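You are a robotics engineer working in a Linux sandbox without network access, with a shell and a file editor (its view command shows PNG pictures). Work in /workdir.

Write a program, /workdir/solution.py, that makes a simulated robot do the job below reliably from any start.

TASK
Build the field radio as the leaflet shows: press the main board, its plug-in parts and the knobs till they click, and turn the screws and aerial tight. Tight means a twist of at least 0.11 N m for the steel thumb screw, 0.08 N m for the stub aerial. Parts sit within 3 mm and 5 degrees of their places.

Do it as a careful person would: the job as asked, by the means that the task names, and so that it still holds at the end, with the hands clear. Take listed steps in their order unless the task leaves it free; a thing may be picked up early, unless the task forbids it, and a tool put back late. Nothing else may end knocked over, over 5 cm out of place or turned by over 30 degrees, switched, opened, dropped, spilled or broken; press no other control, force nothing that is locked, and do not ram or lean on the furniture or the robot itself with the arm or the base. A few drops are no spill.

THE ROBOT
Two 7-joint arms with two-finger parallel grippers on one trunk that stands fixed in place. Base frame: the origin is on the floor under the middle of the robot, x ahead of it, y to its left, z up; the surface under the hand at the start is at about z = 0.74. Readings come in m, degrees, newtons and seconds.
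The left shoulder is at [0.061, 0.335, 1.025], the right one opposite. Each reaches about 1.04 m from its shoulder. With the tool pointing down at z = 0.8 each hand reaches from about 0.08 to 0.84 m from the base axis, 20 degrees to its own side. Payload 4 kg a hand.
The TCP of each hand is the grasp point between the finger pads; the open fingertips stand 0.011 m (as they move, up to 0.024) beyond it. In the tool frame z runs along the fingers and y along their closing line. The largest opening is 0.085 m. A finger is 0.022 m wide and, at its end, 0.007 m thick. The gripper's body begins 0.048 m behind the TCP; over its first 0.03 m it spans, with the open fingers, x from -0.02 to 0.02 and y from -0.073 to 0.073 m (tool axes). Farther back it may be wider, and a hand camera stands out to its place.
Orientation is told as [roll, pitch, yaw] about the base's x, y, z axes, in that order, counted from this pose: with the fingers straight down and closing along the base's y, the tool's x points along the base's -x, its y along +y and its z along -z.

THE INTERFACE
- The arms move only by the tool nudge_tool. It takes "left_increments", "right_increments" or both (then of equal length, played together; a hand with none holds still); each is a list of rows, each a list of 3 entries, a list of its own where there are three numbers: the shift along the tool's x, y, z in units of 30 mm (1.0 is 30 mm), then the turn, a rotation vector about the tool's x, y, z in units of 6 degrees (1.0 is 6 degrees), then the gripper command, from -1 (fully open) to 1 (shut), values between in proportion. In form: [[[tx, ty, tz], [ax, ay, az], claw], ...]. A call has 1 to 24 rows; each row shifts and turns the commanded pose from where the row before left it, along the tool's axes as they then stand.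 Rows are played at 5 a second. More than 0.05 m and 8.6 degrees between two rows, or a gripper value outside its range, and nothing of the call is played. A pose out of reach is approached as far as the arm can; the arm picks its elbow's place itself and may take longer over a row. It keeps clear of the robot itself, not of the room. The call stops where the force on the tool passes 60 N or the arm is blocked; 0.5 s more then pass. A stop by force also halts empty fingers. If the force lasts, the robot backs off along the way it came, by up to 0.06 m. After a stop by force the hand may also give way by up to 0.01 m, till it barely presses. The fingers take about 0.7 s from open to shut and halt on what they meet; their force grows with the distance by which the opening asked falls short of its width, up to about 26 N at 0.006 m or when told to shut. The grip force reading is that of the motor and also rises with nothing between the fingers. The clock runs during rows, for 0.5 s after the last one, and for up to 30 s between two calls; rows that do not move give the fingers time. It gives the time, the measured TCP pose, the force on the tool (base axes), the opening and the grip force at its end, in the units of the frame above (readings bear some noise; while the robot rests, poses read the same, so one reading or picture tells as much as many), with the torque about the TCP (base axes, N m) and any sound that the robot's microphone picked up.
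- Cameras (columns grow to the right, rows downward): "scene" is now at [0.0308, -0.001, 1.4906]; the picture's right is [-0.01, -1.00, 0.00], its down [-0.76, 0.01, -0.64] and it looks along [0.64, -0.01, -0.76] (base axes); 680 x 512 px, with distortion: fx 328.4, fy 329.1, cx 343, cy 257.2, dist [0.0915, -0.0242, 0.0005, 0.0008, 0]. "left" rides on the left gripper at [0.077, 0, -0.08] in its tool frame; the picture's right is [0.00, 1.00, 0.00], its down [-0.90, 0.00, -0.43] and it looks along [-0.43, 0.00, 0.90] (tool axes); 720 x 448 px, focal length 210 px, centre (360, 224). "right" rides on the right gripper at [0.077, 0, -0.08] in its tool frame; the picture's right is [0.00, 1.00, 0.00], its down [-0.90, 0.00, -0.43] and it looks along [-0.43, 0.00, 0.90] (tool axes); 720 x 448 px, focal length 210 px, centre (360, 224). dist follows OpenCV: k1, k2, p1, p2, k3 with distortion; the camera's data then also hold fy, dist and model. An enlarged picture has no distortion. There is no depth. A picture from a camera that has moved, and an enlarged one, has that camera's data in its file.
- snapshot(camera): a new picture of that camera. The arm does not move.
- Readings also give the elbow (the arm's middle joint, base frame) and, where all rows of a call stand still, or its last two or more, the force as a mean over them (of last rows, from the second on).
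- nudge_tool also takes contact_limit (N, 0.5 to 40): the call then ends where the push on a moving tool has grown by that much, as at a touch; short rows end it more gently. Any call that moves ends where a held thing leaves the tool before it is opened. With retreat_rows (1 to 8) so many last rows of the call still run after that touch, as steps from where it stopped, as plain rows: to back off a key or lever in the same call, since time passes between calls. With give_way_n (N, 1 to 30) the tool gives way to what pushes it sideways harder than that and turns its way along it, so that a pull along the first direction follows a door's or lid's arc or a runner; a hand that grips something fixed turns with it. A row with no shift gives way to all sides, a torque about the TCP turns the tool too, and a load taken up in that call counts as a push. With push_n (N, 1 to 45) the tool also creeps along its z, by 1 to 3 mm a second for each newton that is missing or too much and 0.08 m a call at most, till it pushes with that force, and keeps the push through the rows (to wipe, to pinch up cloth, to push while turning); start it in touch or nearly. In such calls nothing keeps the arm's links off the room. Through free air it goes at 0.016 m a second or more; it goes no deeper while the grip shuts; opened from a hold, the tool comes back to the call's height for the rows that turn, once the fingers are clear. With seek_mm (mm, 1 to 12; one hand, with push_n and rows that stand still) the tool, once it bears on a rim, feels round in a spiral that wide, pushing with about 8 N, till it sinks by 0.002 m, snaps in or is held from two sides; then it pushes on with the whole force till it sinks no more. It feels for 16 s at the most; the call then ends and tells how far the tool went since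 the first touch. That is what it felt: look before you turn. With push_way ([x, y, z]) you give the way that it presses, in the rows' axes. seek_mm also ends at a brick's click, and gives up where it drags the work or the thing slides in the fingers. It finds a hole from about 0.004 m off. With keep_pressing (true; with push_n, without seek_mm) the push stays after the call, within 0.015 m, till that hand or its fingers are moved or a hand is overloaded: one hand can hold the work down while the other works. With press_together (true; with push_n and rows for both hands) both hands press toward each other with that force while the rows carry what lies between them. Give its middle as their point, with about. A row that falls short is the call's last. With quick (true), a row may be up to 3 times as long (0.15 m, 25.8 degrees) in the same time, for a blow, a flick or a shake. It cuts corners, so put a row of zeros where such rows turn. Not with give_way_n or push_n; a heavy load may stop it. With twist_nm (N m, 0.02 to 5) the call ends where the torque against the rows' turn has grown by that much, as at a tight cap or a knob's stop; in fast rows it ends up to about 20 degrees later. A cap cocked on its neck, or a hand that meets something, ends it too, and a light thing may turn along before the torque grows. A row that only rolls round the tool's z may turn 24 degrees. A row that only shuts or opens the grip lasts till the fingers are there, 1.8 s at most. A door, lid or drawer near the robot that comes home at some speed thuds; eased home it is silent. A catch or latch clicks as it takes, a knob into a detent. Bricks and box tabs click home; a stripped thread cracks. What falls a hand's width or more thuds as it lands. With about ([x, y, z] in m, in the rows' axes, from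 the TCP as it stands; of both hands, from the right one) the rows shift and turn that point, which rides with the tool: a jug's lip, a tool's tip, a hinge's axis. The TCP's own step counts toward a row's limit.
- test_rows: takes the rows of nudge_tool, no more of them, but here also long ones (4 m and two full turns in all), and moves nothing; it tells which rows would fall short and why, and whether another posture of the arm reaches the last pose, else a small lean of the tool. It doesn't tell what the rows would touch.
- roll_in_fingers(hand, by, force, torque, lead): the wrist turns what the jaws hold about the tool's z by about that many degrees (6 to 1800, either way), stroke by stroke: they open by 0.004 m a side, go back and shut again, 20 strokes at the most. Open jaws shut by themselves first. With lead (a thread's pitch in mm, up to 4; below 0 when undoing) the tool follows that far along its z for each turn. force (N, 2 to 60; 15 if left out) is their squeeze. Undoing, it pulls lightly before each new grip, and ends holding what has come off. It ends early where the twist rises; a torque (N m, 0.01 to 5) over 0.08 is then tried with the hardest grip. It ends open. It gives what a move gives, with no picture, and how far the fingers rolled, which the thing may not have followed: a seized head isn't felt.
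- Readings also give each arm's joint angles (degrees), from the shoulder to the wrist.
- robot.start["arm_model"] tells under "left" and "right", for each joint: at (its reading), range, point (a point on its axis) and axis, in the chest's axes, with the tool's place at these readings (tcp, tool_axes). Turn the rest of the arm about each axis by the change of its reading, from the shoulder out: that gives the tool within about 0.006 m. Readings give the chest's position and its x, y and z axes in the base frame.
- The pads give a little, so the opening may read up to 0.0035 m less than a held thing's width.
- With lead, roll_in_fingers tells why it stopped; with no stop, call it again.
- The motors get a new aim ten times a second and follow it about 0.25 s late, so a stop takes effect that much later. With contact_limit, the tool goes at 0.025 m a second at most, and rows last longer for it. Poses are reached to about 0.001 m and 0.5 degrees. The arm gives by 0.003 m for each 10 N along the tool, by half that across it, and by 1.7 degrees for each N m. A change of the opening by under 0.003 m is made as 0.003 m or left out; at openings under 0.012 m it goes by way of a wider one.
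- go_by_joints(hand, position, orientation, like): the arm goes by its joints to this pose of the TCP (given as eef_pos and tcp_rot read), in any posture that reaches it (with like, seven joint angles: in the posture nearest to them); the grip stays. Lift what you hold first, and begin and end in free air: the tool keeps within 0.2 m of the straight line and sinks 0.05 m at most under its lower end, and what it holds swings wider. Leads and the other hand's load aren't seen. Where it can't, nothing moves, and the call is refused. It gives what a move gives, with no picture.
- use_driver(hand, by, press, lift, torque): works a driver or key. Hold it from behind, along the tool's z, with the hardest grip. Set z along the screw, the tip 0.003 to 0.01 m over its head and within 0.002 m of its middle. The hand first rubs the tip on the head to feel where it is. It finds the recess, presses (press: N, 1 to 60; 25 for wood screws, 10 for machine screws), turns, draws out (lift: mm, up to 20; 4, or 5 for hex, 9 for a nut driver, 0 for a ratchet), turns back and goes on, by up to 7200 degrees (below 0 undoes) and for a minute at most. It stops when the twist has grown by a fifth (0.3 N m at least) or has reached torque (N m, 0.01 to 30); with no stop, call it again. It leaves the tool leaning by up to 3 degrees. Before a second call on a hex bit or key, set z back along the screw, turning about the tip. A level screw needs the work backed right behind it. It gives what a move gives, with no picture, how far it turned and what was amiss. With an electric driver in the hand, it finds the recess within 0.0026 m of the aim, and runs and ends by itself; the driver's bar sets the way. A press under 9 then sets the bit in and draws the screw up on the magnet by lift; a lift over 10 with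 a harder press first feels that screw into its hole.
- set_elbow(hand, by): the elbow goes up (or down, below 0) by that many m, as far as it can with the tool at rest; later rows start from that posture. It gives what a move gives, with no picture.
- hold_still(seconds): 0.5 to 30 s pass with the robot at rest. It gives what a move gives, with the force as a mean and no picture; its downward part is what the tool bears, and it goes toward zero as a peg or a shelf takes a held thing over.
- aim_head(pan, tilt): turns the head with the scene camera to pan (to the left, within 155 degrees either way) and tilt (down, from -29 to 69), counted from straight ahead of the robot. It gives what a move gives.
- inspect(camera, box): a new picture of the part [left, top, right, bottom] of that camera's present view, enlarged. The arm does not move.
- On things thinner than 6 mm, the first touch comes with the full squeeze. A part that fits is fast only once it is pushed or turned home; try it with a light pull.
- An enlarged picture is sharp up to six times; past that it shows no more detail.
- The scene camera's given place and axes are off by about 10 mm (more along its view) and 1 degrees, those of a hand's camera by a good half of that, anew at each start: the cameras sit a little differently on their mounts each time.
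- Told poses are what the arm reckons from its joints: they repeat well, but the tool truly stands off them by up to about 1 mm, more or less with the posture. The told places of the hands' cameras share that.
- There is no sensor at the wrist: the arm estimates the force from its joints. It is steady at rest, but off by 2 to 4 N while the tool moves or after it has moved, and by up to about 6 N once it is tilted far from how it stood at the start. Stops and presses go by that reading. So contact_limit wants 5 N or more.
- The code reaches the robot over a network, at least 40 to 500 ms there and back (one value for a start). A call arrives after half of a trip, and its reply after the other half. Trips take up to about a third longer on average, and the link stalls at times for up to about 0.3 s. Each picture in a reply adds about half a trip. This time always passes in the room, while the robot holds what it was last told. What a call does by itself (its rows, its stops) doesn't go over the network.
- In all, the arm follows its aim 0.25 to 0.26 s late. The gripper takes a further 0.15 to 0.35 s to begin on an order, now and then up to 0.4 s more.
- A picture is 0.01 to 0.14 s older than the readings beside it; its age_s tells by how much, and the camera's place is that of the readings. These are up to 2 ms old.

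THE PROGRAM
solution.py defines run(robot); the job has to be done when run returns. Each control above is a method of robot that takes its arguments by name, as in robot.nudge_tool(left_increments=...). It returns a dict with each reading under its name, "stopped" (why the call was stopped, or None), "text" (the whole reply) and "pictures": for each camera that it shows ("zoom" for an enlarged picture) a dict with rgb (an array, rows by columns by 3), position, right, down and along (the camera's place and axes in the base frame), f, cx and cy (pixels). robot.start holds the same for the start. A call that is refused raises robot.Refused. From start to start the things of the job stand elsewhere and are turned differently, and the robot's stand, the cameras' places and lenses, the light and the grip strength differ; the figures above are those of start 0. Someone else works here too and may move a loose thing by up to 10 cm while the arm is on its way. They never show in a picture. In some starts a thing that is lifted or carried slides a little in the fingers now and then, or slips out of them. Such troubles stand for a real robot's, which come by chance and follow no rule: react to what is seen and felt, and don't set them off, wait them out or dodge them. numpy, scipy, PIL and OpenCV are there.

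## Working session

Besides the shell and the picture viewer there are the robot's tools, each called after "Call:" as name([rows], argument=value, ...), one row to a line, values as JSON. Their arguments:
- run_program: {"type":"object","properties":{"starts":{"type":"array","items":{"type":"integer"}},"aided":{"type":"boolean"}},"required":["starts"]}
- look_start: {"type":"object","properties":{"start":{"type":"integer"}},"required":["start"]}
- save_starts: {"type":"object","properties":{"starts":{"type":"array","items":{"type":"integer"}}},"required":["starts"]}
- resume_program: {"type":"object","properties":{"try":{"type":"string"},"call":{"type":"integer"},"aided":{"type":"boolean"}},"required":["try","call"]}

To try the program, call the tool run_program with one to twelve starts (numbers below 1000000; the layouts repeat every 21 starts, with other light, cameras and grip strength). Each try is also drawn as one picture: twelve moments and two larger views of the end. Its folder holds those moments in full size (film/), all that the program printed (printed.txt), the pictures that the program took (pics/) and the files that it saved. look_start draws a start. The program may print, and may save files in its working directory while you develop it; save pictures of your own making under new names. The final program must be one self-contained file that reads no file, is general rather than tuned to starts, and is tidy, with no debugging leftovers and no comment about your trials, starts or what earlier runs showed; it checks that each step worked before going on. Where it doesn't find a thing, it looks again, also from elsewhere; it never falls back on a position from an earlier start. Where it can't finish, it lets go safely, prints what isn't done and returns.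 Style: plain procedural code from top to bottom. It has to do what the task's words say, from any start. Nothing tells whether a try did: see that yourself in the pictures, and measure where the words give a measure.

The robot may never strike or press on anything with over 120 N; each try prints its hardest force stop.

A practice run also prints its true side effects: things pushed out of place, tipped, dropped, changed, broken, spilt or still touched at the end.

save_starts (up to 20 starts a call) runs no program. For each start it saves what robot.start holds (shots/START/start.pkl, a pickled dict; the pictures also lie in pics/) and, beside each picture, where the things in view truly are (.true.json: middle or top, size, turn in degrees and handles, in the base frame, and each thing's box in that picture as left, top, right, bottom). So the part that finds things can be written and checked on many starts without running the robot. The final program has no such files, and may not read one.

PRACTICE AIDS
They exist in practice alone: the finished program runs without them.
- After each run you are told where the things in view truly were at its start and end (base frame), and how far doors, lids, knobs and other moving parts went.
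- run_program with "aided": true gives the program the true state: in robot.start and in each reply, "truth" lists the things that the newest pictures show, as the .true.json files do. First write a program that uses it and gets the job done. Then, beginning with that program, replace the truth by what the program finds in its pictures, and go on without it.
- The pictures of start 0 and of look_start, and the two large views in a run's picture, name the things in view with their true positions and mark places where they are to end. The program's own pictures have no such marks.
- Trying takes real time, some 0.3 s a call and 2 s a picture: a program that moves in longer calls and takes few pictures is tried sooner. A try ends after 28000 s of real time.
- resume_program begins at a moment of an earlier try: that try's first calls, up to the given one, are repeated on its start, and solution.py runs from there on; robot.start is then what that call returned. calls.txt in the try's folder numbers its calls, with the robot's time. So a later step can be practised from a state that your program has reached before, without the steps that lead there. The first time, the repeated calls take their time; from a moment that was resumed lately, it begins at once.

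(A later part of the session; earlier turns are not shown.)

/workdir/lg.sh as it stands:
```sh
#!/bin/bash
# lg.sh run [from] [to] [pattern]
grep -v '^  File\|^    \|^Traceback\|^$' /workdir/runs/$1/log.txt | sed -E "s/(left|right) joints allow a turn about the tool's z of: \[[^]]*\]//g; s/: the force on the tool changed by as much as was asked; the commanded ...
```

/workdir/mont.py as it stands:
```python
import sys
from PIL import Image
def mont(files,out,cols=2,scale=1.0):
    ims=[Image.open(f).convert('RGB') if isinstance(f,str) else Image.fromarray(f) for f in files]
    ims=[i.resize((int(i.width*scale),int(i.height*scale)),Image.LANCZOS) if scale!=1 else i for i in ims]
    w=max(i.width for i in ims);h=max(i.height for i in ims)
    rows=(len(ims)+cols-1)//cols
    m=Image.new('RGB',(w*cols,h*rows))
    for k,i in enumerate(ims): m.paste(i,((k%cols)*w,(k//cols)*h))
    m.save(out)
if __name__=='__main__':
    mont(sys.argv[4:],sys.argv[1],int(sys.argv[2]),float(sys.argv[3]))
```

```bash
cd /workdir; W=230 ./lg.sh 020_start27 0 140 | head -150
```

```text
[12 20s w48] calibrated [np.float64(0.66), np.float64(0.77), np.float64(0.8)] [np.float64(0.72), np.float64(0.78), np.float64(0.81)]
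[53 70s w112] calibrated [np.float64(0.69), np.float64(0.75), np.float64(0.81)] [np.float64(0.67), np.float64(0.73), np.float64(0.81)]
[70 90s w159] located lid 922 [770. 450. 783.] 0 False
[70 90s w167] located board 389 [645. 445. 772.] 0 False
[70 90s w180] located bar 430 [ 566. -104. 757.] 0 False
[70 90s w240] located tuner 155 [798. 21. 762.] 3 False
[70 90s w240] located battery 224 [571. 433. 762.] 0 False
[70 90s w240] located processor 208 [ 640. -157. 761.] 2 False
[70 90s w240] located display 192 [ 716. -277. 750.] 26 False
[70 90s w286] located display holder 180 [ 794. -171. 758.] 1 False
[70 90s w286] located processor holder 154 [794. -86. 758.] 1 False
[70 90s w286] located crystal holder 141 [720. -80. 757.] 0 False
[70 90s w286] located tuner holder 135 [794. -15. 758.] 1 False
[70 90s w286] located buzzer holder 126 [ 719. -140. 758.] 0 False
[70 90s w357] located knob 159 [654. 29. 762.] 1 False
[70 90s w357] located knob 159 [608. 105. 761.] 2 False
[70 90s w357] located knob 136 [624. -15. 762.] 2 False
[70 90s w357] located buzzer 98 [ 807. -115. 761.] 6 False
[70 90s w357] located aerial 113 [ 680. -210. 800.] 1 False
[70 90s w387] located screw 174 [ 638. -220. 761.] 90 False
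[70 90s w387] located screw 169 [553. 18. 763.] 89 False
[70 90s w387] located screw 153 [ 525. -142. 761.] 90 False
[70 90s w387] located screw 118 [589. -91. 761.] 89 False
[70 90s w387] located crystal 64 [ 774. -195. 759.] 93 False
[70 90s w387] located shield 109 [502. 186. 758.] 21 False
[70 90s w388] [(case, [704, 170, 777]), (lid, [770, 450, 783]), (board, [645, 445, 772]), (bar, [566, -104, 757]), (tuner, [798, 21, 762]), (battery, [571, 433, 762]), (processor, [640, -157, 761]), (display, [716, -277, 750]), (d
[70 90s w388] == board cpu 86
[70 90s w388] route board 1.0 [(left, [645, 445, 767], 0), (left, [714, 182, 762], 0)]
[78 135s w435] close board 1.26 moved [ 0.1 0.6 -0.3] <err [0.1 0.3 0.3] yaw -0 tilt 1/0>
[78 135s w435] route board 1.0 [(left, [645, 445, 766], 1), (left, [714, 182, 762], 0)]
[82 148s w446] pick board left short 0.5 width 17.7 17.6 lean 1.0 spare 14 off [ 0. 0.3 -0.3 0.3 0.1 0.3]
[84 150s w452] held board [0. 0.] 0.77 0.77 [ 0. 0. -0. 0.2 0.1 -0.3] <err [-0. 0.4 0.8] yaw 0 tilt 1/0>
[84 150s w452] == board cpu 94
[84 150s w452] route board 0.0 [(left, [0, 0, 0], 0), (left, [714, 182, 762], 0)]
[87 154s w460] held board [0. 0.] 0.77 0.77 [-0.1 -0.1 -0. 0.2 -0.1 -0.1] <err [-0.4 0.9 0.7] yaw 0 tilt 0/1>
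[88 154s w463] radio 0.83 [0.5 0.1 0.9 0. 0.1 0.2] at [704.9 170.2 752.5]
[90 157s w469] held board [0. 0.] 0.77 0.77 [-0. 0.1 0. -0.1 -0.1 -0. ] <err [-0.4 0.3 0.7] yaw 0 tilt 0/1>
[91 157s w473] radio 0.82 [-0. 0. 0.8 0. 0.2 0. ] at [704.8 170.2 752.4]
[91 157s w473] == lined up board cpu 97
[92 162s w478] FEED board short 1.1 rim 4.5 lean 1.0 off [-0.1 -0.2]
[93 164s w486] {push_n: 20} left [715.1 177.2 789.3] F [-3.1 1.7 19.6] w 17.6 | heard: snap
[93 164s w486] PRESSED board True short -0.5
[96 168s w497] radio 0.77 [ 0.1 0.3 0.9 0.1 -0.2 -0. ] at [704.9 170.5 752.5]
[96 168s w497] sits board [0.78 0.51 0.4 0.47] [-0. -0.1 -0.4 0.4 1.1 0.2] <err [-0.1 0.5 0.6] yaw 0 tilt 0/0>
[96 168s w497] == processor cpu 99
[96 168s w497] route processor 1.8 [(left, [640, -157, 753], 12), (left, [715, 200, 765], 10)]
[101 175s w521] close processor 1.32 moved [-0. 0.3 -1. ] <err [-0.3 0.3 0.1] yaw -0 tilt 0/0>
[101 175s w522] route processor 2.1 [(left, [640, -157, 752], 10), (left, [715, 200, 765], 10)]
[105 186s w532] pick processor left short -0.1 width 40 40.0 lean 10.0 spare 14 off [-0.1 -0.5 -0.3 -0. -0.1 -0.3]
[107 188s w536] held processor [0. 0.] 0.79 0.79 [-0.1 0.1 -0. -0.3 0.2 0.1] <err [0.4 0. 0.1] yaw 0 tilt 0/0>
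[107 188s w536] == processor cpu 105
[107 188s w536] route processor 0.2 [(left, [0, 0, 0], 10), (left, [715, 200, 765], 10)]
[110 192s w542] held processor [0. 0.] 0.88 0.88 [ 0. 0. 0. -0. 0.1 0. ] <err [-0.6 0.9 0.5] yaw 0 tilt 0/1>
[111 192s w545] radio 0.73 [-0.1 -0.2 0.8 0.1 0.1 -0. ] at [704.8 170.3 752.4]
[113 196s w550] held processor [0. 0.] 0.89 0.89 [ 0. 0. 0. 0.1 0. -0.2] <err [-0.1 0.2 0.4] yaw -0 tilt 0/1>
[114 196s w554] radio 0.73 [ 0.1 0.1 0.4 0.4 -0.2 0.1] at [704.9 170.4 752. ]
[114 196s w554] == lined up processor cpu 109
[115 200s w565] FEED processor short 5.9 rim 7 lean 9.0 off [-0.1 0.4]
[116 207s w590] {push_n: 10, seek_mm: 3} left [714.9 203.5 790.5] F [1. 0.7 4.7] w 40.0 | the left tool went since the first touch: [0.00, 0, -0.00] heard: snap stopped in row 8 (left hand): it sank and bears again, or is held fro
[116 207s w590] SOUGHT short -0.0 off [0.1 0.3]
[117 209s w600] {push_n: 20} left [714.8 203.5 790.3] F [-4. 1.5 20.5] w 40.0 | 
[117 209s w600] PRESSED processor True short -0.2
[119 213s w608] == processor cpu 109
[121 215s w612] radio 0.72 [ 0. 0. 0.7 0.3 -0.1 -0.1] at [705. 170.4 752.2]
[124 223s w628] {push_n: 34} left [717.9 199.7 799.3] F [-7.4 1.3 35.6] w 0.0 | 
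[124 223s w628] FELT processor True -1.7 <err [-0. 0.3 -0.4] yaw -0 tilt 0/1>
[125 225s w632] == tuner cpu 110
[125 225s w633] route tuner 5.6 [(left, [798, 21, 754], 7), (left, [715, 234, 765], 5)]
[130 230s w645] close tuner 1.37 moved [ 1. 1.4 -3.5] <err [-0.3 0.6 -1.5] yaw 0 tilt 0/0>
[130 230s w645] pads 15.2 False <err [-0.3 0.6 -1.5] yaw 0 tilt 0/0>
[130 230s w645] route tuner 9.8 [(left, [799, 23, 751], 0), (left, [715, 234, 765], 0)]
[130 230s w650] route tuner 9.8 [(left, [799, 23, 751], 0), (left, [715, 234, 765], 0)]
[135 244s w667] close tuner 1.32 moved [ 1. -2.1 0.1] <err [ 0.7 -1.5 -1.4] yaw 0 tilt 0/0>
[135 244s w667] pads 6.1 False <err [ 0.7 -1.5 -1.4] yaw 0 tilt 0/0>
[135 244s w667] route tuner 9.0 [(left, [800, 20, 751], 0), (left, [715, 234, 765], 0)]
[135 244s w670] route tuner 9.0 [(left, [800, 20, 751], 0), (left, [715, 234, 765], 0)]
[139 257s w684] pick tuner left short -0.6 width 14.7 19.2 lean 15.0 spare 14 off [-0.4 -0.2 0. -0.3 -0.3 -0.2]
```

```bash
cd /workdir; W=230 ./lg.sh 020_start27 139 420 'close|pick|FEED|SOUGHT|PRESSED|FELT|TROUBLE|radio|push_n|sits|set down|held' | head -130
```

```text
[139 257s w684] pick tuner left short -0.6 width 14.7 19.2 lean 15.0 spare 14 off [-0.4 -0.2 0. -0.3 -0.3 -0.2]
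[141 260s w689] TROUBLE the fingers missed the tuner
[145 263s w700] close tuner 1.4 moved [1.6 1.2 1.1] <err [ 0.3 0.7 -0.3] yaw 0 tilt 0/0>
[149 276s w717] pick tuner left short -0.8 width 14.7 15.6 lean 15.0 spare 14 off [-0.2 0.6 -0.1 -0.2 0.1 0.2]
[151 278s w721] held tuner [0. 0.] 0.56 0.56 [ 0.1 0. 0.1 0. -0. -0. ] <err [ 1.2 0.1 -0.9] yaw 1 tilt 14/7>
[154 283s w729] held tuner [0. 1.2] 0.51 0.56 [ 1.3 0. 1. -0.1 -0. 0.1] <err [ 1.4 -0.3 -1.4] yaw 1 tilt 0/12>
[155 283s w732] radio 0.76 [-0.1 -0.5 0.5 0.1 0.5 0. ] at [704.9 169.9 752. ]
[157 286s w736] held tuner [ 0. -1.2] 0.3 0.47 [-0.9 -0. -0.7 0. -0. -0.1] <err [ 0.3 -0.7 -0.6] yaw 1 tilt 0/12>
[158 286s w742] radio 0.65 [ 0.2 -0.1 0.9 -0.1 0. 0. ] at [705. 169.8 752.5]
[159 291s w753] FEED tuner short 5.3 rim 7 lean 5.0 off [0.6 0.6]
[160 293s w762] {push_n: 20} left [719.4 234.2 805.8] F [-3.1 1.1 21.3] w 15.6 | 
[160 293s w762] PRESSED tuner False short 5.2
[163 296s w776] held tuner [ 0. -1.2] 0.5 0.59 [-0.8 -0.2 -0.6 0. -0. -0.3] <err [-0.4 0.4 -0.8] yaw 1 tilt 0/7>
[164 296s w781] radio 0.28 [-2.3 0.2 1.2 0. 0.1 0.9] at [702.7 170. 752.8]
[166 300s w789] held tuner [0. 0.] 0.72 0.72 [-0. 0. -0. -0. -0. 0.1] <err [-1.1 0.4 -2.6] yaw 0 tilt 0/6>
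[167 300s w799] radio 0.27 [-0.1 -0. 1.4 0. 0.1 -0.1] at [702.7 169.9 753. ]
[168 308s w821] FEED tuner short 10.7 rim 7 lean 5.0 off [-0.2 0.6]
[172 317s w851] held tuner [0. 0.] 0.71 0.71 [-0.1 0.1 -0.1 0.2 0. -0.3] <err [-0.8 1.2 -2.3] yaw -179 tilt 0/6>
[174 321s w860] set down, short -1.1
[181 329s w879] close tuner 1.38 moved [-0.6 0.1 1.3] <err [-0.6 0.5 -0.3] yaw 1 tilt 0/0>
[185 339s w890] pick tuner left short -0.2 width 30.0 30.0 lean 0.0 spare 14 off [ 0.9 -0.2 -0.2 0.1 0.2 -0.2]
[187 340s w894] held tuner [0. 0.] 0.92 0.92 [-0.4 0. -0.3 0.2 0.1 -0.3] <err [-1.1 -0.1 -0.2] yaw -179 tilt 0/1>
[190 346s w905] held tuner [0. 0.] 0.91 0.91 [ 0. 0. 0. 0.1 0.1 -0.1] <err [-0.3 1.2 0. ] yaw -179 tilt 0/1>
[191 346s w911] radio 0.23 [ 0.2 2.3 1.1 0.2 -0. 0.3] at [702.9 172.2 752.7]
[193 350s w923] held tuner [0. 0.] 0.83 0.83 [-0.1 0.1 -0.1 0.1 -0.1 -0.1] <err [-0.3 0.6 -0.3] yaw -179 tilt 0/1>
[194 350s w931] radio 0.23 [ 0.9 0.2 2.4 0.4 -0.1 0. ] at [703.6 170.1 753.9]
[195 357s w951] FEED tuner short 11.7 rim 7 lean 0.0 off [-0. -0.5]
[196 359s w956] TROUBLE the tuner did not go in
[199 363s w967] held tuner [0. 0.] 0.97 0.97 [-0.2 -0. -0.1 -0.1 0. 0.2] <err [-0.8 0.3 -0.4] yaw -179 tilt 0/1>
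[201 368s w974] set down, short -0.2
[207 374s w989] close tuner 1.38 moved [0.2 0.4 0.6] <err [-0.6 0.2 -0.3] yaw -0 tilt 0/0>
[211 384s w1000] pick tuner left short 0.3 width 30.0 30.0 lean 0.0 spare 14 off [ 0.3 -0.4 -0.2 -0. -0.3 0. ]
[213 385s w1005] held tuner [0. 0.] 0.9 0.9 [-0.2 0.1 -0.2 0.5 0. -0.6] <err [-0.4 0. -0.8] yaw -180 tilt 1/2>
[216 390s w1016] held tuner [0. 0.] 0.84 0.84 [ 0.1 -0. 0. 0.3 0. -0.4] <err [ 0.1 0.7 -1. ] yaw -179 tilt 1/2>
[217 390s w1025] radio 0.26 [0.8 1.2 2.3 0.1 0. 0.4] at [703.4 171.1 753.8]
[219 395s w1033] held tuner [0. 0.] 0.85 0.85 [-0. -0. -0. -0.1 -0.1 0. ] <err [-0.4 0.7 -0.5] yaw -179 tilt 0/1>
[220 395s w1042] radio 0.24 [ 0.4 -0.1 3.1 0.2 0.1 -0.3] at [703.8 171. 754.7]
[221 402s w1058] FEED tuner short 10.8 rim 7 lean 1.0 off [ 0.3 -0.6]
[226 412s w1081] held tuner [0. 0.] 0.88 0.88 [-0. -0. -0. -0.1 0. 0.2] <err [-0.2 -0.9 -0.7] yaw 1 tilt 0/1>
[227 412s w1085] radio 0.23 [ 0.1 -0.5 -0.2 -0. 0. 0.3] at [703.5 170.5 751.4]
[229 416s w1092] held tuner [0. 0.] 0.87 0.87 [-0.1 0. -0.1 0.1 -0.1 -0. ] <err [-0.1 -0.9 -1. ] yaw 1 tilt 0/2>
[230 416s w1099] radio 0.2 [ 0.6 -0.6 1.9 0. 0.1 0.5] at [704. 170.5 753.5]
[231 424s w1117] FEED tuner short 10.9 rim 7 lean 1.0 off [ 0.2 -0.1]
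[234 427s w1124] held tuner [0. 0.] 0.89 0.89 [-0.1 0. -0. 0. 0. 0.1] <err [-0.5 -0.6 -1.9] yaw 1 tilt 0/1>
[235 427s w1131] radio 0.24 [ 0.1 1.4 -0.1 0. 0. 0.2] at [703.6 172.5 751.5]
[237 431s w1139] held tuner [0. 0.] 0.89 0.89 [-0.1 -0. -0.1 -0. -0.1 0.1] <err [ 0.5 -0.5 -1.6] yaw 1 tilt 0/1>
[238 431s w1154] radio 0.21 [-0. 3.3 0.6 0.2 -0.1 -0.2] at [703.4 174.4 752.2]
[239 439s w1171] FEED tuner short 10.5 rim 7 lean 1.0 off [ 0.1 -0.4]
[240 441s w1174] TROUBLE the tuner did not go in
[243 445s w1181] held tuner [0. 0.] 0.9 0.9 [-0.1 -0. -0.1 0. 0. 0.1] <err [-1.7 -0.1 -1.3] yaw -179 tilt 0/1>
[245 449s w1186] set down, short -0.6
[251 456s w1199] close tuner 1.38 moved [0.7 0. 0.9] <err [-0.1 0.4 -0.4] yaw 0 tilt 0/0>
[255 465s w1208] pick tuner left short -0.1 width 30.0 30.0 lean 0.0 spare 14 off [-0.6 -0.1 0. 0. -0.3 -0.1]
[257 467s w1210] held tuner [0. 0.] 0.94 0.94 [-0.3 0.1 -0.2 0.4 0.1 -0.4] <err [-0.7 -0. -0.6] yaw -179 tilt 1/2>
[260 472s w1218] held tuner [0. 0.] 0.92 0.92 [ 0. -0. 0. 0.2 0.1 -0.2] <err [0.2 0.9 0.1] yaw -180 tilt 0/2>
[261 472s w1225] radio 0.26 [0.1 0.1 2.4 0.2 0. 0. ] at [703.6 171.2 754. ]
[263 477s w1235] held tuner [0. 0.] 0.9 0.9 [-0.1 0. -0.1 -0.1 -0.1 0.1] <err [-0.6 0.9 -0.7] yaw -180 tilt 0/1>
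[264 477s w1245] radio 0.24 [ 0.3 -0. 3.1 0.3 0.1 -0.4] at [703.9 171.1 754.6]
[265 484s w1256] FEED tuner short 10.8 rim 7 lean 1.0 off [ 0.9 -0.3]
[268 487s w1262] held tuner [0. 0.] 0.87 0.87 [-0.1 -0.1 -0.1 -0.1 0. 0.1] <err [ 0.4 1. -0.7] yaw -180 tilt 0/1>
[269 487s w1267] radio 0.27 [-0. -0.3 2.4 0.1 0. 0.1] at [703.5 170.8 753.9]
[271 492s w1274] held tuner [0. 0.] 0.9 0.9 [-0.1 0.1 -0. -0. -0.1 0.1] <err [-0.1 1.3 -1. ] yaw -180 tilt 0/0>
[272 492s w1282] radio 0.25 [ 2. 1.3 0.4 0.2 -0. 0.3] at [705.6 172.1 752. ]
[273 499s w1295] FEED tuner short 12.6 rim 7 lean 1.0 off [ 0.3 -0.3]
[278 511s w1315] held tuner [0. 0.] 0.83 0.83 [-0. -0.1 -0. -0.3 0.1 0.2] <err [-0.2 -1. -1.2] yaw 1 tilt 0/1>
[280 516s w1320] set down, short -0.2
[289 530s w1342] close tuner 1.24 moved [0.4 1.2 0.7] <err [-0.1 1. -0.1] yaw -0 tilt 0/0>
[293 541s w1351] pick tuner left short 0.3 width 30.0 30.0 lean 5.0 spare 14 off [-0.2 -0. -0.3 0. -0.2 -0.3]
[295 542s w1355] held tuner [0. 0.] 0.83 0.83 [-0.2 0. -0.2 -0.3 0. 0.7] <err [-0. 1. -0.7] yaw -0 tilt 0/2>
[298 546s w1362] held tuner [0. 0.] 0.89 0.89 [-0. 0.1 -0. -0.2 0. 0.3] <err [ 0.2 1.2 -0.2] yaw -1 tilt 0/2>
[299 546s w1370] radio 0.27 [-1.2 0.4 -0.3 0.2 -0. -0.8] at [704.4 172.5 751.3]
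[301 551s w1381] held tuner [ 0. -1.2] 0.83 0.84 [-0.6 0. -0.4 -0. -0.1 -0. ] <err [ 0.2 0.9 -0.1] yaw -1 tilt 0/1>
[302 551s w1388] radio 0.28 [-0.1 -0.1 0.9 0.1 0. -1.2] at [704.2 172.5 752.4]
[303 556s w1400] FEED tuner short 12.4 rim 7 lean 5.0 off [-0.7 0.8]
[304 558s w1405] TROUBLE the tuner did not go in
[307 562s w1413] held tuner [0. 0.] 0.95 0.95 [ 0.1 -0. 0.1 0.1 0. -0.2] <err [-1.2 0. -0.9] yaw -1 tilt 0/1>
[309 567s w1419] set down, short -0.1
[327 582s w1448] TROUBLE the tuner is not to be seen
[381 636s w1527] TROUBLE the tuner is not to be seen
```

```bash
cd /workdir; cat src/g_plan.py
```

```text
# ---------------------------------------------------------------- planning how to take a thing to its place

# Where each thing may be pinched: the middle, the closing line, the width, and how poor a hold that is.
PINCHES = {
    'board': [((5, 0, 6), Y, 17.7, 0)],
    'lid': [((-5, 10, 30), Y, 12.2, 0)],
    'display': [((0, 0, 13), Y, 22, 0), ((0, 0, 13), X, 34, 0), ((0, 0, 7.8), Y, 28, 1.5), ((0, 0, 7.8), X, 38, 1.5)],
    'processor': [((0, -12, 13), X, 18, 0.3), ((0, 0, 7.8), Y, 40, 1), ((0, 0, 7.8), X, 24, 1)],
    'tuner': [((0, 0, 12.5), Y, 18, 0), ((0, 0, 12.5), X, 14.7, 0), ((0, 0, 7.8), Y, 30, 1.5), ((0, 0, 7.8), X, 21, 1.5)],
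    'crystal': [((0, 0, 11.5), Y, 21, 0), ((0, 0, 11.5), X, 13, 0), ((0, 0, 8), Z, 16, 2)],
    'buzzer': [((0, 0, 12.3), apply(spin(way), Y), 15, 0) for way in (0, 30, 60)] + [((0, 0, 9), Y, 15, 0.7)],
    'battery': [((0, 0, 12), Y, 48, 0), ((0, 0, 12), X, 26, 0), ((0, 0, 9), Z, 18, 0.5)],
    'shield': [((0, 0, 13), Y, 40, 0), ((0, 0, 13), X, 30, 0)],
    'screw': [((0, 0, 20), Y, 20, 0)],
    'knob': [((0, 0, 8), Y, 22.3, 0)],
    'aerial': [((0, 0, 37), Y, 14, 0)]}
STEEPEST = {'screw': 12, 'aerial': 12, 'lid': 12, 'board': 22, 'buzzer': 25}
TORQUES = {'screw': 0.16, 'aerial': 0.12}
TIGHT, ROOMY = 7, 14
REGRIP = 5.0
SHOVE = 10


def grips_by(m, pinches):
    """Tool poses in a thing's frame that pinch it cleanly, with their widths and costs."""
    points = np.vstack([m['edges'][:, 0], m['corners']])
    pitches = np.r_[np.arange(0, 360, 10), 175, 185]
    across, depth = grid((-5, -2.5, 0, 2.5, 5), (2, 3.5, 5, 8)).T
    grips, widths, costs = [], [], []
    for middle, line, width, cost in pinches:
        tip = fingertip(width)
        frames = (pose(middle) @ swing(Y, line) @ turn(np.outer(pitches, Y)))[:, None] @ spin([0, 180])
        for frame in frames.reshape(-1, 4, 4):
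            tools = frame @ pose(np.c_[across, 0 * depth, depth - tip])
            x, y, z = np.moveaxis(apply(inverse(tools), points), -1, 0)
            clean = ~np.any((np.abs(x) < 12) & (z < tip + 0.8) & (np.abs(y) > width / 2 + 0.4) | (z < -45), 1)
            grips.extend(tools[clean])
            widths.extend([width] * clean.sum())
            costs.extend((cost + 0.4 * (across / 5) ** 2 + 9 / depth ** 2)[clean])
    return np.array(grips), np.array(widths), np.array(costs)


@functools.cache
def grips_of(kind):
    return grips_by(MODELS[kind], PINCHES[kind])


def twins_of(m, T):
    return T @ spin(np.arange(m['fold']) * 360 / m['fold'])


def ways_to_rest(kind):
    """The directions of a thing's frame that point up when it lies at rest."""
    if kind in UPRIGHT:
        return Z[None]
    if kind in ('screw', 'aerial', 'knob', 'buzzer'):
        return np.array([X, -X, Z, -Z][:{'screw': 2, 'aerial': 3}.get(kind, 4)])
    m = MODELS[kind]
    planes = planes_of(ConvexHull(m['corners']))
    steady = np.ones(len(planes), bool)
    for weight in m['faces'][:, 0].mean(0) + np.r_[np.eye(3), -np.eye(3)] * 1.5:
        feet = weight - (planes @ np.r_[weight, 1])[:, None] * planes[:, :3]
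        steady &= depth_in(planes, feet) > -0.01
    return -planes[steady | (kind == 'crystal') & (np.abs(planes[:, :2]).max(1) > 0.999), :3]


def free_spots(job, thing):
    """Places along the mat with room for a thing and the fingers round it."""
    level, relief = job['mat'][2, 3], relief_of(job, thing)
    radius = np.linalg.norm(thing['model']['size'][:2]) / 2
    room = cv2.distanceTransform(np.uint8(relief < level + 1), cv2.DIST_L2, 5)
    bare = cv2.distanceTransform(np.uint8((relief > level - 1) & job['bare mat']), cv2.DIST_L2, 5) > radius + 10
    merit = np.where(bare, room.clip(max=radius + 60), 0) - 0.1 * np.abs(np.arange(PLAN_SIZE[0]) + PLAN_CORNER[0] - 600)[:, None]
    spots = []
    for first in range(0, PLAN_SIZE[1], 125):
        band = merit[:, first:first + 125]
        cell = np.add(np.unravel_index(band.argmax(), band.shape), (0, first))
        if bare[tuple(cell)] and room[tuple(cell)] > radius + 12:
            spots.append(np.r_[PLAN_CORNER + cell, level])
    return np.reshape(spots, (-1, 3))


def laid_out(job, thing, ups):
    """The poses of a thing on the free spots, with one of these directions of its frame pointing up."""
    return (pose(free_spots(job, thing))[:, None] @ laid_down(thing['model'], ups, 30)).reshape(-1, 4, 4)


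def resting_places(job, thing):
    """Poses on the mat, or for screws in the bar, where a thing can be put down for a new grip."""
    kind, relief = thing['kind'], relief_of(job, thing)
    holes = [T for T in perches(job, kind) if relief[cells_of(apply(T, rod(22, 0, 0)))].max() < T[2, 3] + 10]
    places = np.concatenate([laid_out(job, thing, ways_to_rest(kind)), *(twins_of(thing['model'], T) for T in holes)])
    for point in job['spoilt']:
        places = places[np.linalg.norm(places[:, :3, 3] - point, axis=1) > 40]
    return places


def leaned(hand, tools):
    """Tool poses tipped about their fingertips toward the shoulder, as far as the arm's length demands."""
    for _ in range(3):
        arm = arm_of(hand, shift(z=25) @ tools)
        angle = np.degrees((np.linalg.norm(arm, axis=-1) - REACH + 2).clip(0) / WRIST)
        tools = about(turn(unit(np.cross(tools[..., :3, 2], arm)) * angle[..., None]), apply(tools, 20 * Z)) @ tools
    return tools


def askew(kind, grips, leeway):
    """How ill these grips serve to press or turn a thing home."""
    tilt = angle_between(grips[:, :3, 2], -Z)
    cost = np.where(tilt < STEEPEST.get(kind, 60) + leeway, (tilt / 32) ** 2, np.inf)
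    if kind in TORQUES:
        x, _, z = apply(inverse(grips), PINCHES[kind][0][0]).T
        cost += 0.4 * tilt + 0.5 * x ** 2 + 0.2 * np.abs(z - 19)
    return cost


def strain(job, hand, tools):
    """How awkward these tool poses are for an arm; infinite where it can't take them."""
    lean = lean_of(tools)
    cost = (lean / 32) ** 2 + (roll_of(hand, tools) / 150) ** 4 + 0.3 * ~in_reach(hand, tools, 15)
    cost[(lean > 61) | ~in_reach(hand, tools) | ~in_reach(hand, shift(z=25) @ tools)] = np.inf
    for T in job['beyond'][hand]:
        alike = np.sum(tools[:, :3, :3] * T[:3, :3], (1, 2)) > 2.85
        cost[alike & (np.linalg.norm(tools[:, :3, 3] - T[:3, 3], axis=1) < 120)] = np.inf
    return cost


def picking(job, hand, tools):
    """Tool poses for a pick, leaned at need, and their costs."""
    tipped = leaned(hand, tools)
    angle = angle_between(tipped[:, :3, 2], tools[:, :3, 2])
    return tipped, strain(job, hand, tipped) + np.where(angle < 20, 0.4 * angle, np.inf)


def room_round(job, thing):
    """The relief without a thing, padded by several margins, and the thing's own."""
    relief = relief_of(job, thing)
    room = {by: padded(relief, by) for by in range(4)}
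    room['own'] = np.zeros_like(relief)
    if thing['pose'] is not None:
        np.maximum.at(room['own'], *imprint(thing['model'], thing['pose']))
    return room


def crowding(room, tools, widths, descending):
    """0 where the fingers have room to spare at these poses, more the less they have, infinite where they don't fit."""
    def clear(i, *checks):
        for relief, part, spare, margin in checks:
            i = i.copy()
            for width in np.unique(widths[i]):
                j = i & (widths == width)
                i[j] = clearance(room[relief], apply(tools[j], gripper_points(width + spare)[part])) > margin
        return i

    fits = clear(np.ones(len(tools), bool), (0, 0, 0, 0.3), (0, 0, TIGHT, 0.3), (1, 1, TIGHT, 0))
    safe = clear(fits, (1, 0, 0, 0.8), (1, 0, TIGHT, 0.8), (3, 1, TIGHT, 1.5))
    roomy = clear(safe, (2, 0, ROOMY, 1.3), (3, 1, ROOMY, 3), *[('own', 0, ROOMY, 0.5)] * int(descending))
    fits = roomy | clear(fits & ~roomy, *[('own', 0, TIGHT, 0.5)] * int(descending))
    return np.select([roomy, safe & fits, fits], [0, 1, 5], np.inf)


def cheapest_route(table, costs, resting):
    """The (station, hand, grip) entries along the cheapest way from a start to a seat, and its cost.

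    The table's stations are the starts, then a slice of resting places, then the seats.
    """
    onward = np.where(np.arange(len(table)) < resting.stop, np.inf, 0).astype(np.float32)
    direct = finish = table[resting.stop:].min(0) + costs
    for regrips in range(4):
        total = table[:resting.start] + finish
        if regrips == 3 or total.min() < REGRIP * (regrips + 1):
            break
        onward[resting] = REGRIP + (table[resting] + finish).min((1, 2), initial=np.inf)
        finish = np.minimum(direct, (table[resting] + onward[resting, None, None]).min(0, initial=np.inf) + costs)
    station, hand, grip = np.unravel_index(total.argmin(), total.shape)
    route = [(station, hand, grip)]
    while np.isfinite(total.min()) and len(route) < 10:
        station = (table[:, hand, grip] + onward).argmin()
        route.append((station, hand, grip))
        if station >= resting.stop:
            break
        hand, grip = np.unravel_index((table[station] + finish).argmin(), finish.shape)
        route.append((station, hand, grip))
    return route, total.min()


def plan_by(job, thing, room, rests, seats, hand):
    """The best first move of a way from where a thing is to one of the seats, resting on the way at need."""
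    kind = thing['kind']
    grips, widths, costs = grips_of(kind)
    holding = thing['pose'] is None
    if holding:
        count = len(grips) * (len(rests) > 0)
        grips = np.concatenate([inverse(job['held'][hand][1])[None], grips[:count]])
        widths, costs = np.r_[round(opening_of(job, hand)), widths[:count]], np.r_[0, costs[:count]]
    first = pose()[None] if holding else twins_of(thing['model'], thing['pose'])
    stations, resting = np.concatenate([first, rests, seats]), slice(len(first), len(first) + len(rests))
    seating = askew(kind, grips, 8 * (holding & (np.arange(len(grips)) == 0)))
    detour = gap(stations, tool_of(job, hand) if holding else first[0])[0] + gap(stations, seats[0])[0]
    table = np.full((len(stations), 2, len(grips)), np.inf, np.float32)
    for (s, station), (h, name) in itertools.product(enumerate(stations), enumerate(HANDS)):
        g = (grips[:, :3, 2] @ station[2, :3] < -0.48) & (np.isfinite(seating) | (s < resting.stop))
        if s >= resting.start:
            table[s, h, g] = strain(job, name, station @ grips[g]) + (detour[s] / 1500 if s < resting.stop else seating[g])
        elif not holding:
            tools, table[s, h, g] = picking(job, name, station @ grips[g])
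            if hand:
                table[s, h, g] += gap(tools, tool_of(job, name))[1].clip(max=90) / 90 if name == hand else 2
    checked = np.zeros(table.shape, bool)
    if holding:
        table[resting.stop:, :, 0] *= 0.5
        table[:, 1 - HANDS.index(hand), 0] = np.inf
        table[0, HANDS.index(hand), 0] = 0
        checked[0] = True
    while True:
        route, cost = cheapest_route(table, np.float32(costs), resting)
        if not np.isfinite(cost):
            return {'cost': np.inf}
        if all(checked[entry] for entry in route):
            break
        for s, h, g in route:
            if not checked[s, h, g]:
                alike = np.sum(grips[:, :3, :3] * grips[g, :3, :3], (1, 2)) > 2.85
                g = np.flatnonzero(alike & ~checked[s, h] & np.isfinite(table[s, h]))
                tools = leaned(HANDS[h], stations[s] @ grips[g]) if s < resting.start else stations[s] @ grips[g]
                table[s, h, g] += crowding(room, tools, widths[g], s < resting.start)
                checked[s, h, g] = True
    (start, h, g), (end, _, _) = route[:2]
    tool = leaned(HANDS[h], stations[start] @ grips[g])
    log('route', kind, round(float(cost), 1), [(HANDS[h], stations[s, :3, 3].round().tolist(), round(float(lean_of(stations[s] @ grips[g])))) for s, h, g in route]) #dev
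    return {'cost': cost, 'hand': HANDS[h], 'tool': tool, 'grip': grips[g], 'width': widths[g],
            'start': stations[start], 'goal': stations[end], 'seated': end >= resting.stop, 'rough': False}


def plan_roughly(job, thing, room, hand):
    """A level pinch across the whole of a hemmed-in thing, which serves only to move it to a free spot."""
    corners, T, pinches = thing['model']['corners'], thing['pose'], []
    for line in apply(inverse(pose(axes=T[:3, :3])) @ spin(np.arange(0, 180, 12)), Y):
        along = corners @ line
        near, far = corners[along < along.min() + 1].mean(0), corners[along > along.max() - 1].mean(0)
        pinches.append(((near + far) / 2, line, round(np.ptp(along)), (angle_between(far - near, line) / 10) ** 2))
    grips, widths, costs = grips_by(thing['model'], [pinch for pinch in pinches if pinch[2] < 70])
    places, plans = laid_out(job, thing, T[2:3, :3]), [{'cost': np.inf}]
    for name in HANDS * (len(places) > 0):
        tools, cost = picking(job, name, T @ grips)
        cost += costs + 2 * (name != hand)
        i = np.argsort(cost)[:min(3000, np.isfinite(cost).sum())]
        cost[i] += crowding(room, tools[i], widths[i], True)
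        for g in i[np.argsort(cost[i])[:1]]:
            onward = strain(job, name, places @ grips[g]) + crowding(room, places @ grips[g], np.full(len(places), widths[g]), False)
            plans.append({'cost': cost[g] + onward.min(), 'hand': name, 'tool': tools[g], 'grip': grips[g], 'width': widths[g],
                          'start': T, 'goal': places[onward.argmin()], 'seated': False, 'rough': True})
    log('route', thing['kind'], 'ROUGH', [(round(p['cost'], 1), p.get('width')) for p in plans], [(plan['hand'], plan['goal'][:3, 3].round().tolist(), round(float(lean_of(plan['tool'])))) for plan in plans[1:]]) #dev
    return min(plans, key=lambda plan: plan['cost'])


def plan_shove(job, thing, room):
    """A level push with the shut fingers that gives a hemmed-in thing more room; its stroke is None where no push would help."""
    skin, middle = apply(thing['pose'], thing['model']['faces'][:, 0]), middle_of(thing)
    free = cv2.distanceTransform(np.uint8((room[0] < skin[:, 2].min() + 4) & job['bench']), cv2.DIST_L2, 5)
    fingers, plans = np.vstack(gripper_points(0)), []
    for axes, hand in itertools.product(spin(np.arange(0, 360, 15)) @ DOWN, HANDS):
        way = axes[:3, 1]
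        along = (skin - middle) @ way
        tools, cost = picking(job, hand, pose(middle + np.outer(np.linspace(along.min() - 10, 0, 8), way) + fingertip(0) * Z) @ axes)
        lift = 1.5 - clearance(room[1], apply(tools, fingers)).min()
        touched = along[skin[:, 2] > middle[2] + lift + 2]
        gain = (free[cells_of(middle + SHOVE * way)] - free[cells_of(middle)]) * (len(touched) > 5)
        plans.append({'cost': cost[0] - gain, 'hand': hand, 'tool': shift(z=lift) @ tools[0],
                      'stroke': way * (SHOVE + 3 + touched.min() - along.min()) if gain > 3 and np.isfinite(cost[0]) else None})
    log('route', thing['kind'], 'SHOVE', [(p['hand'], round(p['cost'], 1), p['tool'][:3, 3].round(1), p['stroke']) for p in sorted(plans, key=lambda p: p['cost'])[:1]]) #dev
    return min(plans, key=lambda plan: plan['cost'])


def plan_for(job, thing, seats, hand=None):
    """How to go on with a thing that lies loose or is held by the hand."""
    room = room_round(job, thing)
    plan = plan_by(job, thing, room, np.zeros((0, 4, 4)), seats, hand)
    if plan['cost'] > REGRIP + 4:
        plan = plan_by(job, thing, room, resting_places(job, thing), seats, hand)
    if not np.isfinite(plan['cost']):
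        if thing['pose'] is None:
            forget_setbacks(job)
            raise Trouble(f"there is no way to bring the {thing['kind']} to its place")
        plan = plan_roughly(job, thing, room, hand)
    if not np.isfinite(plan['cost']):
        return plan_shove(job, thing, room)
    plan['spare'] = TIGHT if crowding(room, plan['tool'][None], plan['width'][None], True)[0] else ROOMY
    return plan
```

```bash
cd /workdir; W=330 ./lg.sh 020_start27 158 163; cat src/b_models.py
```

```text
[158 286s w742] radio 0.65 [ 0.2 -0.1 0.9 -0.1 0. 0. ] at [705. 169.8 752.5]
[158 286s w742] == lined up tuner cpu 136
[159 291s w753] FEED tuner short 5.3 rim 7 lean 5.0 off [0.6 0.6]
[160 293s w762] {push_n: 20} left [719.4 234.2 805.8] F [-3.1 1.1 21.3] w 15.6 | 
[160 293s w762] PRESSED tuner False short 5.2
[161 294s w769] {} left [717.9 234.5 831.8] F [ 1.2 -2.2 -3.8] w 15.2 | heard: snap
[161 294s w769] == tuner cpu 136
[161 294s w769] route tuner 0.0 [(left, [0, 0, 0], 5), (left, [715, 234, 765], 5)]
[162 296s w774] {} left [719.2 234.8 850.2] F [1.3 0.4 2.3] w 15.2 | heard: pop
[163 296s w776] held tuner [ 0. -1.2] 0.5 0.59 [-0.8 -0.2 -0.6 0. -0. -0.3] <err [-0.4 0.4 -0.8] yaw 1 tilt 0/7>


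# ---------------------------------------------------------------- the radio's parts (mm; x to the right, y to the back)

CORNERS = [(-100, 50), (100, 50), (-100, -50), (100, -50)]
SHAFTS = [(-58, -38), (-8, -38), (42, -38)]
BOARD_HOLES = [(-74, -23), (-74, 23), (74, -23), (74, 23)]
BOARD_AT = (-12, 10)
BAY_AT = (87, 0)
STUD_AT = (82, 8)
BAR_HOLES = (-90, -30, 30, 90)


def case_solids():
    solids = [solid(box(220, 120, 0, 36), 'olive', box(214, 114, 3, 36)),
              solid(box(31.4, 53.4, 3, 11, *BAY_AT), 'black', box(27.4, 49.4, 3, 11, *BAY_AT))]
    solids += [solid(rod(14, 3, 36, x, y), 'olive', rod(6.4, 20, 36, x, y)) for x, y in CORNERS]
    for x, y in np.sign(CORNERS):
        solids += [solid(box(8, 30, 0, 13, 114.3 * x, 53.3 * y), 'wood'), solid(box(22, 8, 0, 13, 99 * x, 64.3 * y), 'wood')]
    for x, y in SHAFTS:
        solids += [solid(rod(15.2, 3, 21, x, y), 'metal'), solid(lathe([(6, 21), (6, 50), (4.4, 51)], x, y), 'metal')]
    for x, y in BOARD_HOLES:
        x, y = x + BOARD_AT[0], y + BOARD_AT[1]
        solids += [solid(rod(7.2, 3, 9, x, y), 'metal'), solid(lathe([(3.7, 9), (3.7, 14), (1.7, 15)], x, y), 'metal')]
    return solids


def board_solids():
    top = 1.6
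    solids = [solid(box(160, 56, 0, top), 'green'),
              solid(box(34.4, 44.4, top, 5.5, -52, 0), 'metal', box(30.6, 40.6, top, 5.5, -52, 0)),
              solid(wedge(21, 13, 11.7, top, 9.6, -52), 'red', wedge(15.5, 10.5, 7.5, top, 9.6, -52)),
              solid(wedge(23.5, 16.5, 12.7, top, 9.6, -18), 'blue', wedge(18.3, 13.7, 8.5, top, 9.6, -18)),
              solid(box(11.7, 17.7, top, 9.6, 5), 'grey', box(7.5, 13.5, top, 9.6, 5)),
              solid(box(11.7, 11.7, top, 9.6, 25), 'black', box(7.5, 7.5, top, 9.6, 25)),
              solid(wedge(31, 22, 11.7, top, 9.6, 56), 'purple', wedge(25.5, 19.5, 7.5, top, 9.6, 56))]
    return solids + [solid(rod(4.5, top - 0.05, top, x, y), 'hole') for x, y in BOARD_HOLES]


def lid_solids():
    top = 7
    solids = [solid(box(220, 120, 4, top), 'olive', box(34, 22, 4, top, 44, 10)),
              solid(rounded(85, 12.2, 25.5, 37, 2.5, -21, 10), 'black'),
              solid(apply(shift(*STUD_AT) @ spin(30), rod(13.4, top, 10, sides=6)), 'brass'), solid(rod(6, 10, 17, *STUD_AT), 'metal')]
    solids += [solid(rod(9, top, 25, x, 10), 'olive') for x in (-56, 14)]
    solids += [solid(rod(7, top - 0.05, top, x, y), 'hole') for x, y in CORNERS]
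    return solids + [solid(rod(9, top - 0.05, top, x, y), 'hole') for x, y in SHAFTS]


def plug(near, far, d):
    return solid(np.vstack([wedge(near - 1.3, far - 1.3, d - 1.3, 0, 0), wedge(near, far, d, 1, 7)]), 'black')


def holder(w, d):
    return model([solid(box(w + 10, d + 10, 0, 12), 'black', box(w + 2, d + 2, 0, 12))], fold=2)


MODELS = {
    'mat': model([solid(box(860, 340, -12, 0), 'mat')], 6),
    'bar': model([solid(box(200, 20, 0, 12), 'black')] + [solid(rod(7, 11.95, 12, x), 'hole') for x in BAR_HOLES], 1.5, 2),
    'tuner holder': holder(15, 7),
    'processor holder': holder(18, 8),
    'display holder': holder(25, 7),
    'crystal holder': holder(7, 13),
    'buzzer holder': holder(7, 7),
    'case': model(case_solids(), 2.5),
    'board': model(board_solids(), 1.5),
    'lid': model(lid_solids(), 2.5),
    'tuner': model([plug(15, 10, 7), solid(box(21, 30, 7, 8.6), 'red'),
                    solid(box(14.7, 18, 8.6, 15.6), 'metal')],
                   dots=[(1.2, 12.7, 8.6), (6.3, 12.7, 8.6), (-8.1, 12.6, 8.6), (8.1, 10.8, 8.6), (-8.1, 10.6, 8.6)]),
    'processor': model([plug(18, 13, 8), solid(box(24, 40, 7, 8.6), 'blue'),
                        solid(box(16, 16, 8.6, 11, 0, 8), 'black'), solid(box(18, 9, 8.6, 16.6, 0, -12), 'black')]),
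    'display': model([plug(25, 19, 7), solid(box(38, 28, 7, 8.6), 'purple'),
                      solid(box(34, 22, 8.6, 17.6), 'black'), solid(box(29, 15, 17.6, 17.8), 'screen')],
                     dots=[(2, 11.8, 8.6), (16.4, -11.9, 8.6)]),
    'crystal': model([plug(7, 7, 13), solid(rounded(13, 21, 7, 16, 2), 'metal')], fold=2, usual=(70, 90)),
    'buzzer': model([plug(7, 7, 7), solid(lathe([(15, 7), (15, 17.4), (14, 18)]), 'black'),
                     solid(rod(2.8, 18, 18.1), 'brass')], fold=4, usual=(0, 90, 180), dots=[(0, 0, 18.1)]),
    'battery': model([solid(rounded(26, 48, 0, 18, 2.5), 'orange'), solid(rounded(26.1, 16.3 + 5, -0.05, 18.05, 2.5).clip((-99, -8.15, -99), (99, 8.15, 99)), 'black')], fold=2, usual=(0, 90)),
    'shield': model([solid(box(30, 40, 0, 21), 'metal', box(28, 38, 0, 20))], fold=2,
                    dots=[(x, y, 21) for x in (-8, 0, 8) for y in (-12, -4, 4, 12)]),
    'screw': model([solid(lathe([(4, 0), (6, 1), (6, 9)]), 'steel'), solid(rod(11.6, 9, 15), 'steel'),
                    solid(lathe([(18.8, 15), (20, 15.6), (20, 24.4), (18.8, 25)]), 'steel', ribbed=True)], fold=ROUND, usual=(0, 65, 90)),
    'knob': model([solid(lathe([(22.3, 0), (22.3, 15), (19, 17)]), 'black', rod(8, 0, 12), True), solid(rod(15.2, 17, 17.1), 'metal')], fold=ROUND, usual=(0, 90, 180)),
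    'aerial': model([solid(rod(15, 0, 11.5), 'brass'), solid(lathe([(14, 11.5), (14, 45), (9, 92), (7, 95)]), 'black')], 1.5, ROUND),
}

# A thin mast could slip between the points by which the hand is checked for collisions, so it gets a wider berth.
BULK = {**MODELS, 'aerial': model([solid(lathe([(15, 0), (15, 20), (30, 55), (30, 99)]), 'black')], 5)}


# ---------------------------------------------------------------- the gripper (tool frame)

def fingertip(opening):
    """How far the fingertips stand beyond the TCP."""
    return np.sqrt(57.5 ** 2 - (opening / 2 - 5.5) ** 2) - 33.1


def slab(half_width, outline, side=1):
    """A plate of the finger linkage, from its (y, z) outline."""
    return np.array([(x, side * y, z) for x in (-half_width, half_width) for y, z in outline])


def pad_solids(opening):
    tip = fingertip(opening)
    outline = [(side * x, tip - z) for side in (-1, 1) for x, z in ((11, 37.5), (11, 5), (10.3, 2.5), (8.5, 0.7), (6, 0))]
    return [solid(np.array([(x, side * (opening / 2 + y), z) for x, z in outline for y in layer]), material)
            for side in (-1, 1) for layer, material in (((0, 1.5), 'black'), ((1.5, 7), 'grey'))]


def finger_solids(opening):
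    y, z = opening / 2, fingertip(opening)
    crank = np.radians(45.6 * (1 - opening / 85) - 7)
    cy, cz = 30.6 + 31.7 * np.cos(crank), -83.5 + 31.7 * np.sin(crank)
    back = [(y + 7, z - 5), (y + 11, z - 5), (y + 13.5, z - 10), (y + 14, z - 38), (y + 7, z - 38)]
    knuckle = [(y + 1, z - 46), (y + 3, z - 39), (y + 13, z - 38), (y + 15, z - 45), (20, -82), (6, -78)]
    link = [(y + 12, z - 34), (y + 28, z - 44), (y + 33, z - 51), (cy + 7, cz), (cy, cz - 7), (25, -90)]
    return [solid(slab(half, outline, side), 'black') for side in (-1, 1)
            for half, outline in ((7.5, back), (19.5, knuckle), (16, link))]


def body_solids():
    return [solid(box(60, 50, -80, -62), 'black'), solid(rod(78, -150, -72, sides=16), 'black'),
            solid(rod(94, -355, -145, sides=16), 'white'), solid(box(34, 30, -114, -78, 84), 'black'),
            solid(box(50, 14, -125, -95, 55), 'black'), solid(box(30, 36, -132, -83, -47), 'black'),
            solid(box(50, 94, -205, -140, 62), 'white')]


@functools.cache
def gripper_points(opening):
    """Points on the fingers' ends (closely set) and on the rest of the hand, for collision checks."""
    def skin(solids, spacing):
        return np.vstack([s['hull'].points for s in solids] + [edge_samples(s['hull'], spacing)[:, 0] for s in solids]
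                         + [face_samples(s['hull'], 1.5 * spacing)[:, 0] for s in solids])

    def thinned(points, cell):
        return points[np.unique(np.round(points / cell), axis=0, return_index=True)[1]]

    fingers = finger_solids(opening)
    near = thinned(skin(pad_solids(opening) + fingers[::3], 2.5), 1.5)
    far = thinned(skin(fingers[1::3] + fingers[2::3], 7), 6)
    return near[near[:, 2] > fingertip(opening) - 30], np.vstack([far, thinned(skin(body_solids(), 14), 10)])
```

```bash
cd /workdir; grep -n -A12 '^\[16[0-2]' runs/020_start27/texts.txt | cut -c1-400 | head -80; ls runs/020_start27/k | sed -n 1,200p | grep -E '^01(5|6)'; cat dev.py | head -80
```

```text
0151_held_tuner.pkl
0154_held_tuner.pkl
0155_followed_radio.pkl
0157_held_tuner.pkl
0158_followed_radio.pkl
0163_held_tuner.pkl
0164_followed_radio.pkl
0166_held_tuner.pkl
0167_followed_radio.pkl
import glob,pickle,numpy as np,cv2
np.set_printoptions(precision=2,suppress=True,linewidth=170)
def keep(*a,**k): pass
def log(*a): print(*a)
for _f in sorted(glob.glob('/workdir/src/[a-h]_*.py')): exec(compile(open(_f).read(),_f,'exec'))
from mont import mont
def mkview(p,D=np.eye(4)):
    A=np.stack([p['right'],p['down'],p['along']],1);u,_,vt=np.linalg.svd(A)
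    told=pose(np.array(p['position'])*1000,u@vt)
    return dict(told=told,pose=told@D,f=p['f'],centre=np.array([p['cx'],p['cy']])+OFF,rgb=p['rgb'],image=cv2.GaussianBlur(p['rgb'].astype(np.float32),(0,0),0.8),hand=p.get('hand'))
OFF=-0.5
def overlay(view,items,k=1,crop=None):
    im=cv2.resize(view['rgb'],None,fx=k,fy=k,interpolation=cv2.INTER_CUBIC)
    allp=[]
    for n,(m,T) in enumerate(items):
        i=visible_edges(m,apply(inverse(T),view['pose'][:3,3]))
        uv=(project(view,apply(T,m['edges'][i,0]))+0.5)*k-0.5; allp.append(uv)
        for u,v in uv:
            if abs(u)<1e4 and abs(v)<1e4: cv2.circle(im,(int(round(u*4)),int(round(v*4))),3,[(255,0,255),(0,255,0),(255,255,0),(0,255,255)][n%4],-1,cv2.LINE_AA,2)
    if crop:
        c=(allp[0].min(0)+allp[0].max(0))/2
        im=cv2.getRectSubPix(im,(crop,crop),(float(np.clip(round(c[0]),0,im.shape[1]-1))+0.5*(crop%2==0),float(np.clip(round(c[1]),0,im.shape[0]-1))+0.5*(crop%2==0)))
    return im
def dims(obs,m,reaches=(0.8,0.5),label=None):
    """obs: list of (view,T,others). prints per-solid corrections"""
    for k,s in enumerate(m['solids']):
        for part in ('hull','hollow'):
            if s[part] is None: continue
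            pts=s[part].points;lo,hi=pts.min(0),pts.max(0);c=(lo+hi)/2;sz=np.maximum(hi-lo,1e-3)
            own=(m['edge_owner']==k)
            n_out=len(edge_samples(s['hull'],m['spacing']));idx=np.flatnonzero(own)
            idx=idx[:n_out] if part=='hull' else idx[n_out:]
            x=np.zeros(7)
            def deform(x):
                mm=dict(m);e=m['edges'].copy();q=(e[idx,0]-c)/sz
                e[idx,0]+=np.c_[x[0]+q[:,0]*(x[2]+x[6]*q[:,1]),x[1]+q[:,1]*x[3],x[4]*(0.5-q[:,2])+x[5]*(0.5+q[:,2])]
                mm['edges']=e;return mm
            ms=[match_edges(v,m,T,reaches[0],o) for v,T,o in obs]
            def err(x):
                mm=deform(x);return np.concatenate([edge_errors(v,mm,T,a)[np.isin(a['index'],idx)] for (v,T,o),a in zip(obs,ms) if a])
            w0=np.concatenate([a['weight'][np.isin(a['index'],idx)] for a in ms if a])
            if len(w0)<5: continue
            e=err(x);J=np.stack([(err(d*0.01)-e)/0.01 for d in np.eye(7)],1)
            for wd in (0.8,0.5,0.3,0.2,0.15,0.15):
                w=w0/(1+((e+J@x)/wd)**2)**2
                H=J.T@(J*w[:,None])+np.eye(7)*0.05
                x=-np.linalg.solve(H,J.T@(w*e))
            sd=0.15*np.sqrt(np.diag(np.linalg.inv(H)))
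            val=[c[0]+x[0],c[1]+x[1],sz[0]+x[2],sz[1]+x[3],lo[2]+x[4],hi[2]+x[5],x[6]]
            print(f"{k:2d} {s['material']:7s}{part:7s} n={w.sum():5.0f} "+' '.join(f"{n}={v:7.2f}{'?' if d>0.15 else ' '}({dv:+.2f})" for n,v,dv,d in zip(('x','y','w','d','z0','z1','tap'),val,x,sd)))
def calib(views,objs,reaches=(6,4,3,2,1.4,1,0.7,0.5),D0=None,spreadobj=(10,10,10,3,3,3)):
    """views: list of (view,objindex); objs: list of [m,T]; one camera"""
    D0=np.eye(4) if D0 is None else D0
    def scene(x):
        D=D0@step_of(x[:6]);Ts=[T@step_of(x[6+6*i:12+6*i]) for i,(m,T) in enumerate(objs)]
        return [(dict(v,pose=v['told']@D),objs[i][0],Ts[i],()) for v,i in views]
    x=adjust(scene,np.array([5,5,5,1,1,1]+list(spreadobj)*len(objs),float),reaches)
    return D0@step_of(x[:6]),[T@step_of(x[6+6*i:12+6*i]) for i,(m,T) in enumerate(objs)]
def six(T): return np.r_[T[:3,3],rotvec_of(T)]
def tri(obs,T=np.eye(4)):
    A=np.zeros((3,3));b=np.zeros(3)
    for v,uv in obs:
        d=unit(v['pose'][:3,:3]@np.r_[(np.array(uv)-v['centre'])/v['f'],1]);P=np.eye(3)-np.outer(d,d);A+=P;b+=P@v['pose'][:3,3]
    p=np.linalg.solve(A,b);return apply(inverse(T),p),np.array([np.linalg.norm(project(v,p)-uv) for v,uv in obs]).max()
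def onplane(v,uv,z,T=np.eye(4)):
    C=inverse(T)@v['pose'];d=C[:3,:3]@np.r_[(np.array(uv)-v['centre'])/v['f'],1];return C[:3,3]+d*(z-C[2,3])/d[2]
def load(run):
    d=pickle.load(open(f'/workdir/runs/{run}/survey.pkl','rb'))
    for v in d['views']:
        v['rgb']=cv2.imdecode(v.pop('png'),1);v['image']=cv2.GaussianBlur(v['rgb'].astype(np.float32),(0,0),0.8)
    return d
def prep(d):
    cast={h:mat_tint(np.vstack([v['rgb'] for v in d['views'] if v['hand']==h and v['tag']=='start'])) for h in('left','right')}
    for v in d['views']:
        ray=v['pose'][:3,:3]@np.r_[(np.array(v['rgb'].shape[1::-1])/2-v['centre'])/v['f'],1]
        v['scale']=v['f']/((760-v['pose'][2,3])/ray[2]) if v['tag']!='pads' else v['f']/110
        v['cast']=cast[v['hand']];v['around']=surroundings(v['rgb'],v['scale']);remask(v)
    return d
def remask(v):
    v['mask']=np.zeros(v['rgb'].shape[:2],np.uint8);blank(v,pad_solids(v['opening'])+finger_solids(v['opening']),v['tool'],v['f']/50)
```

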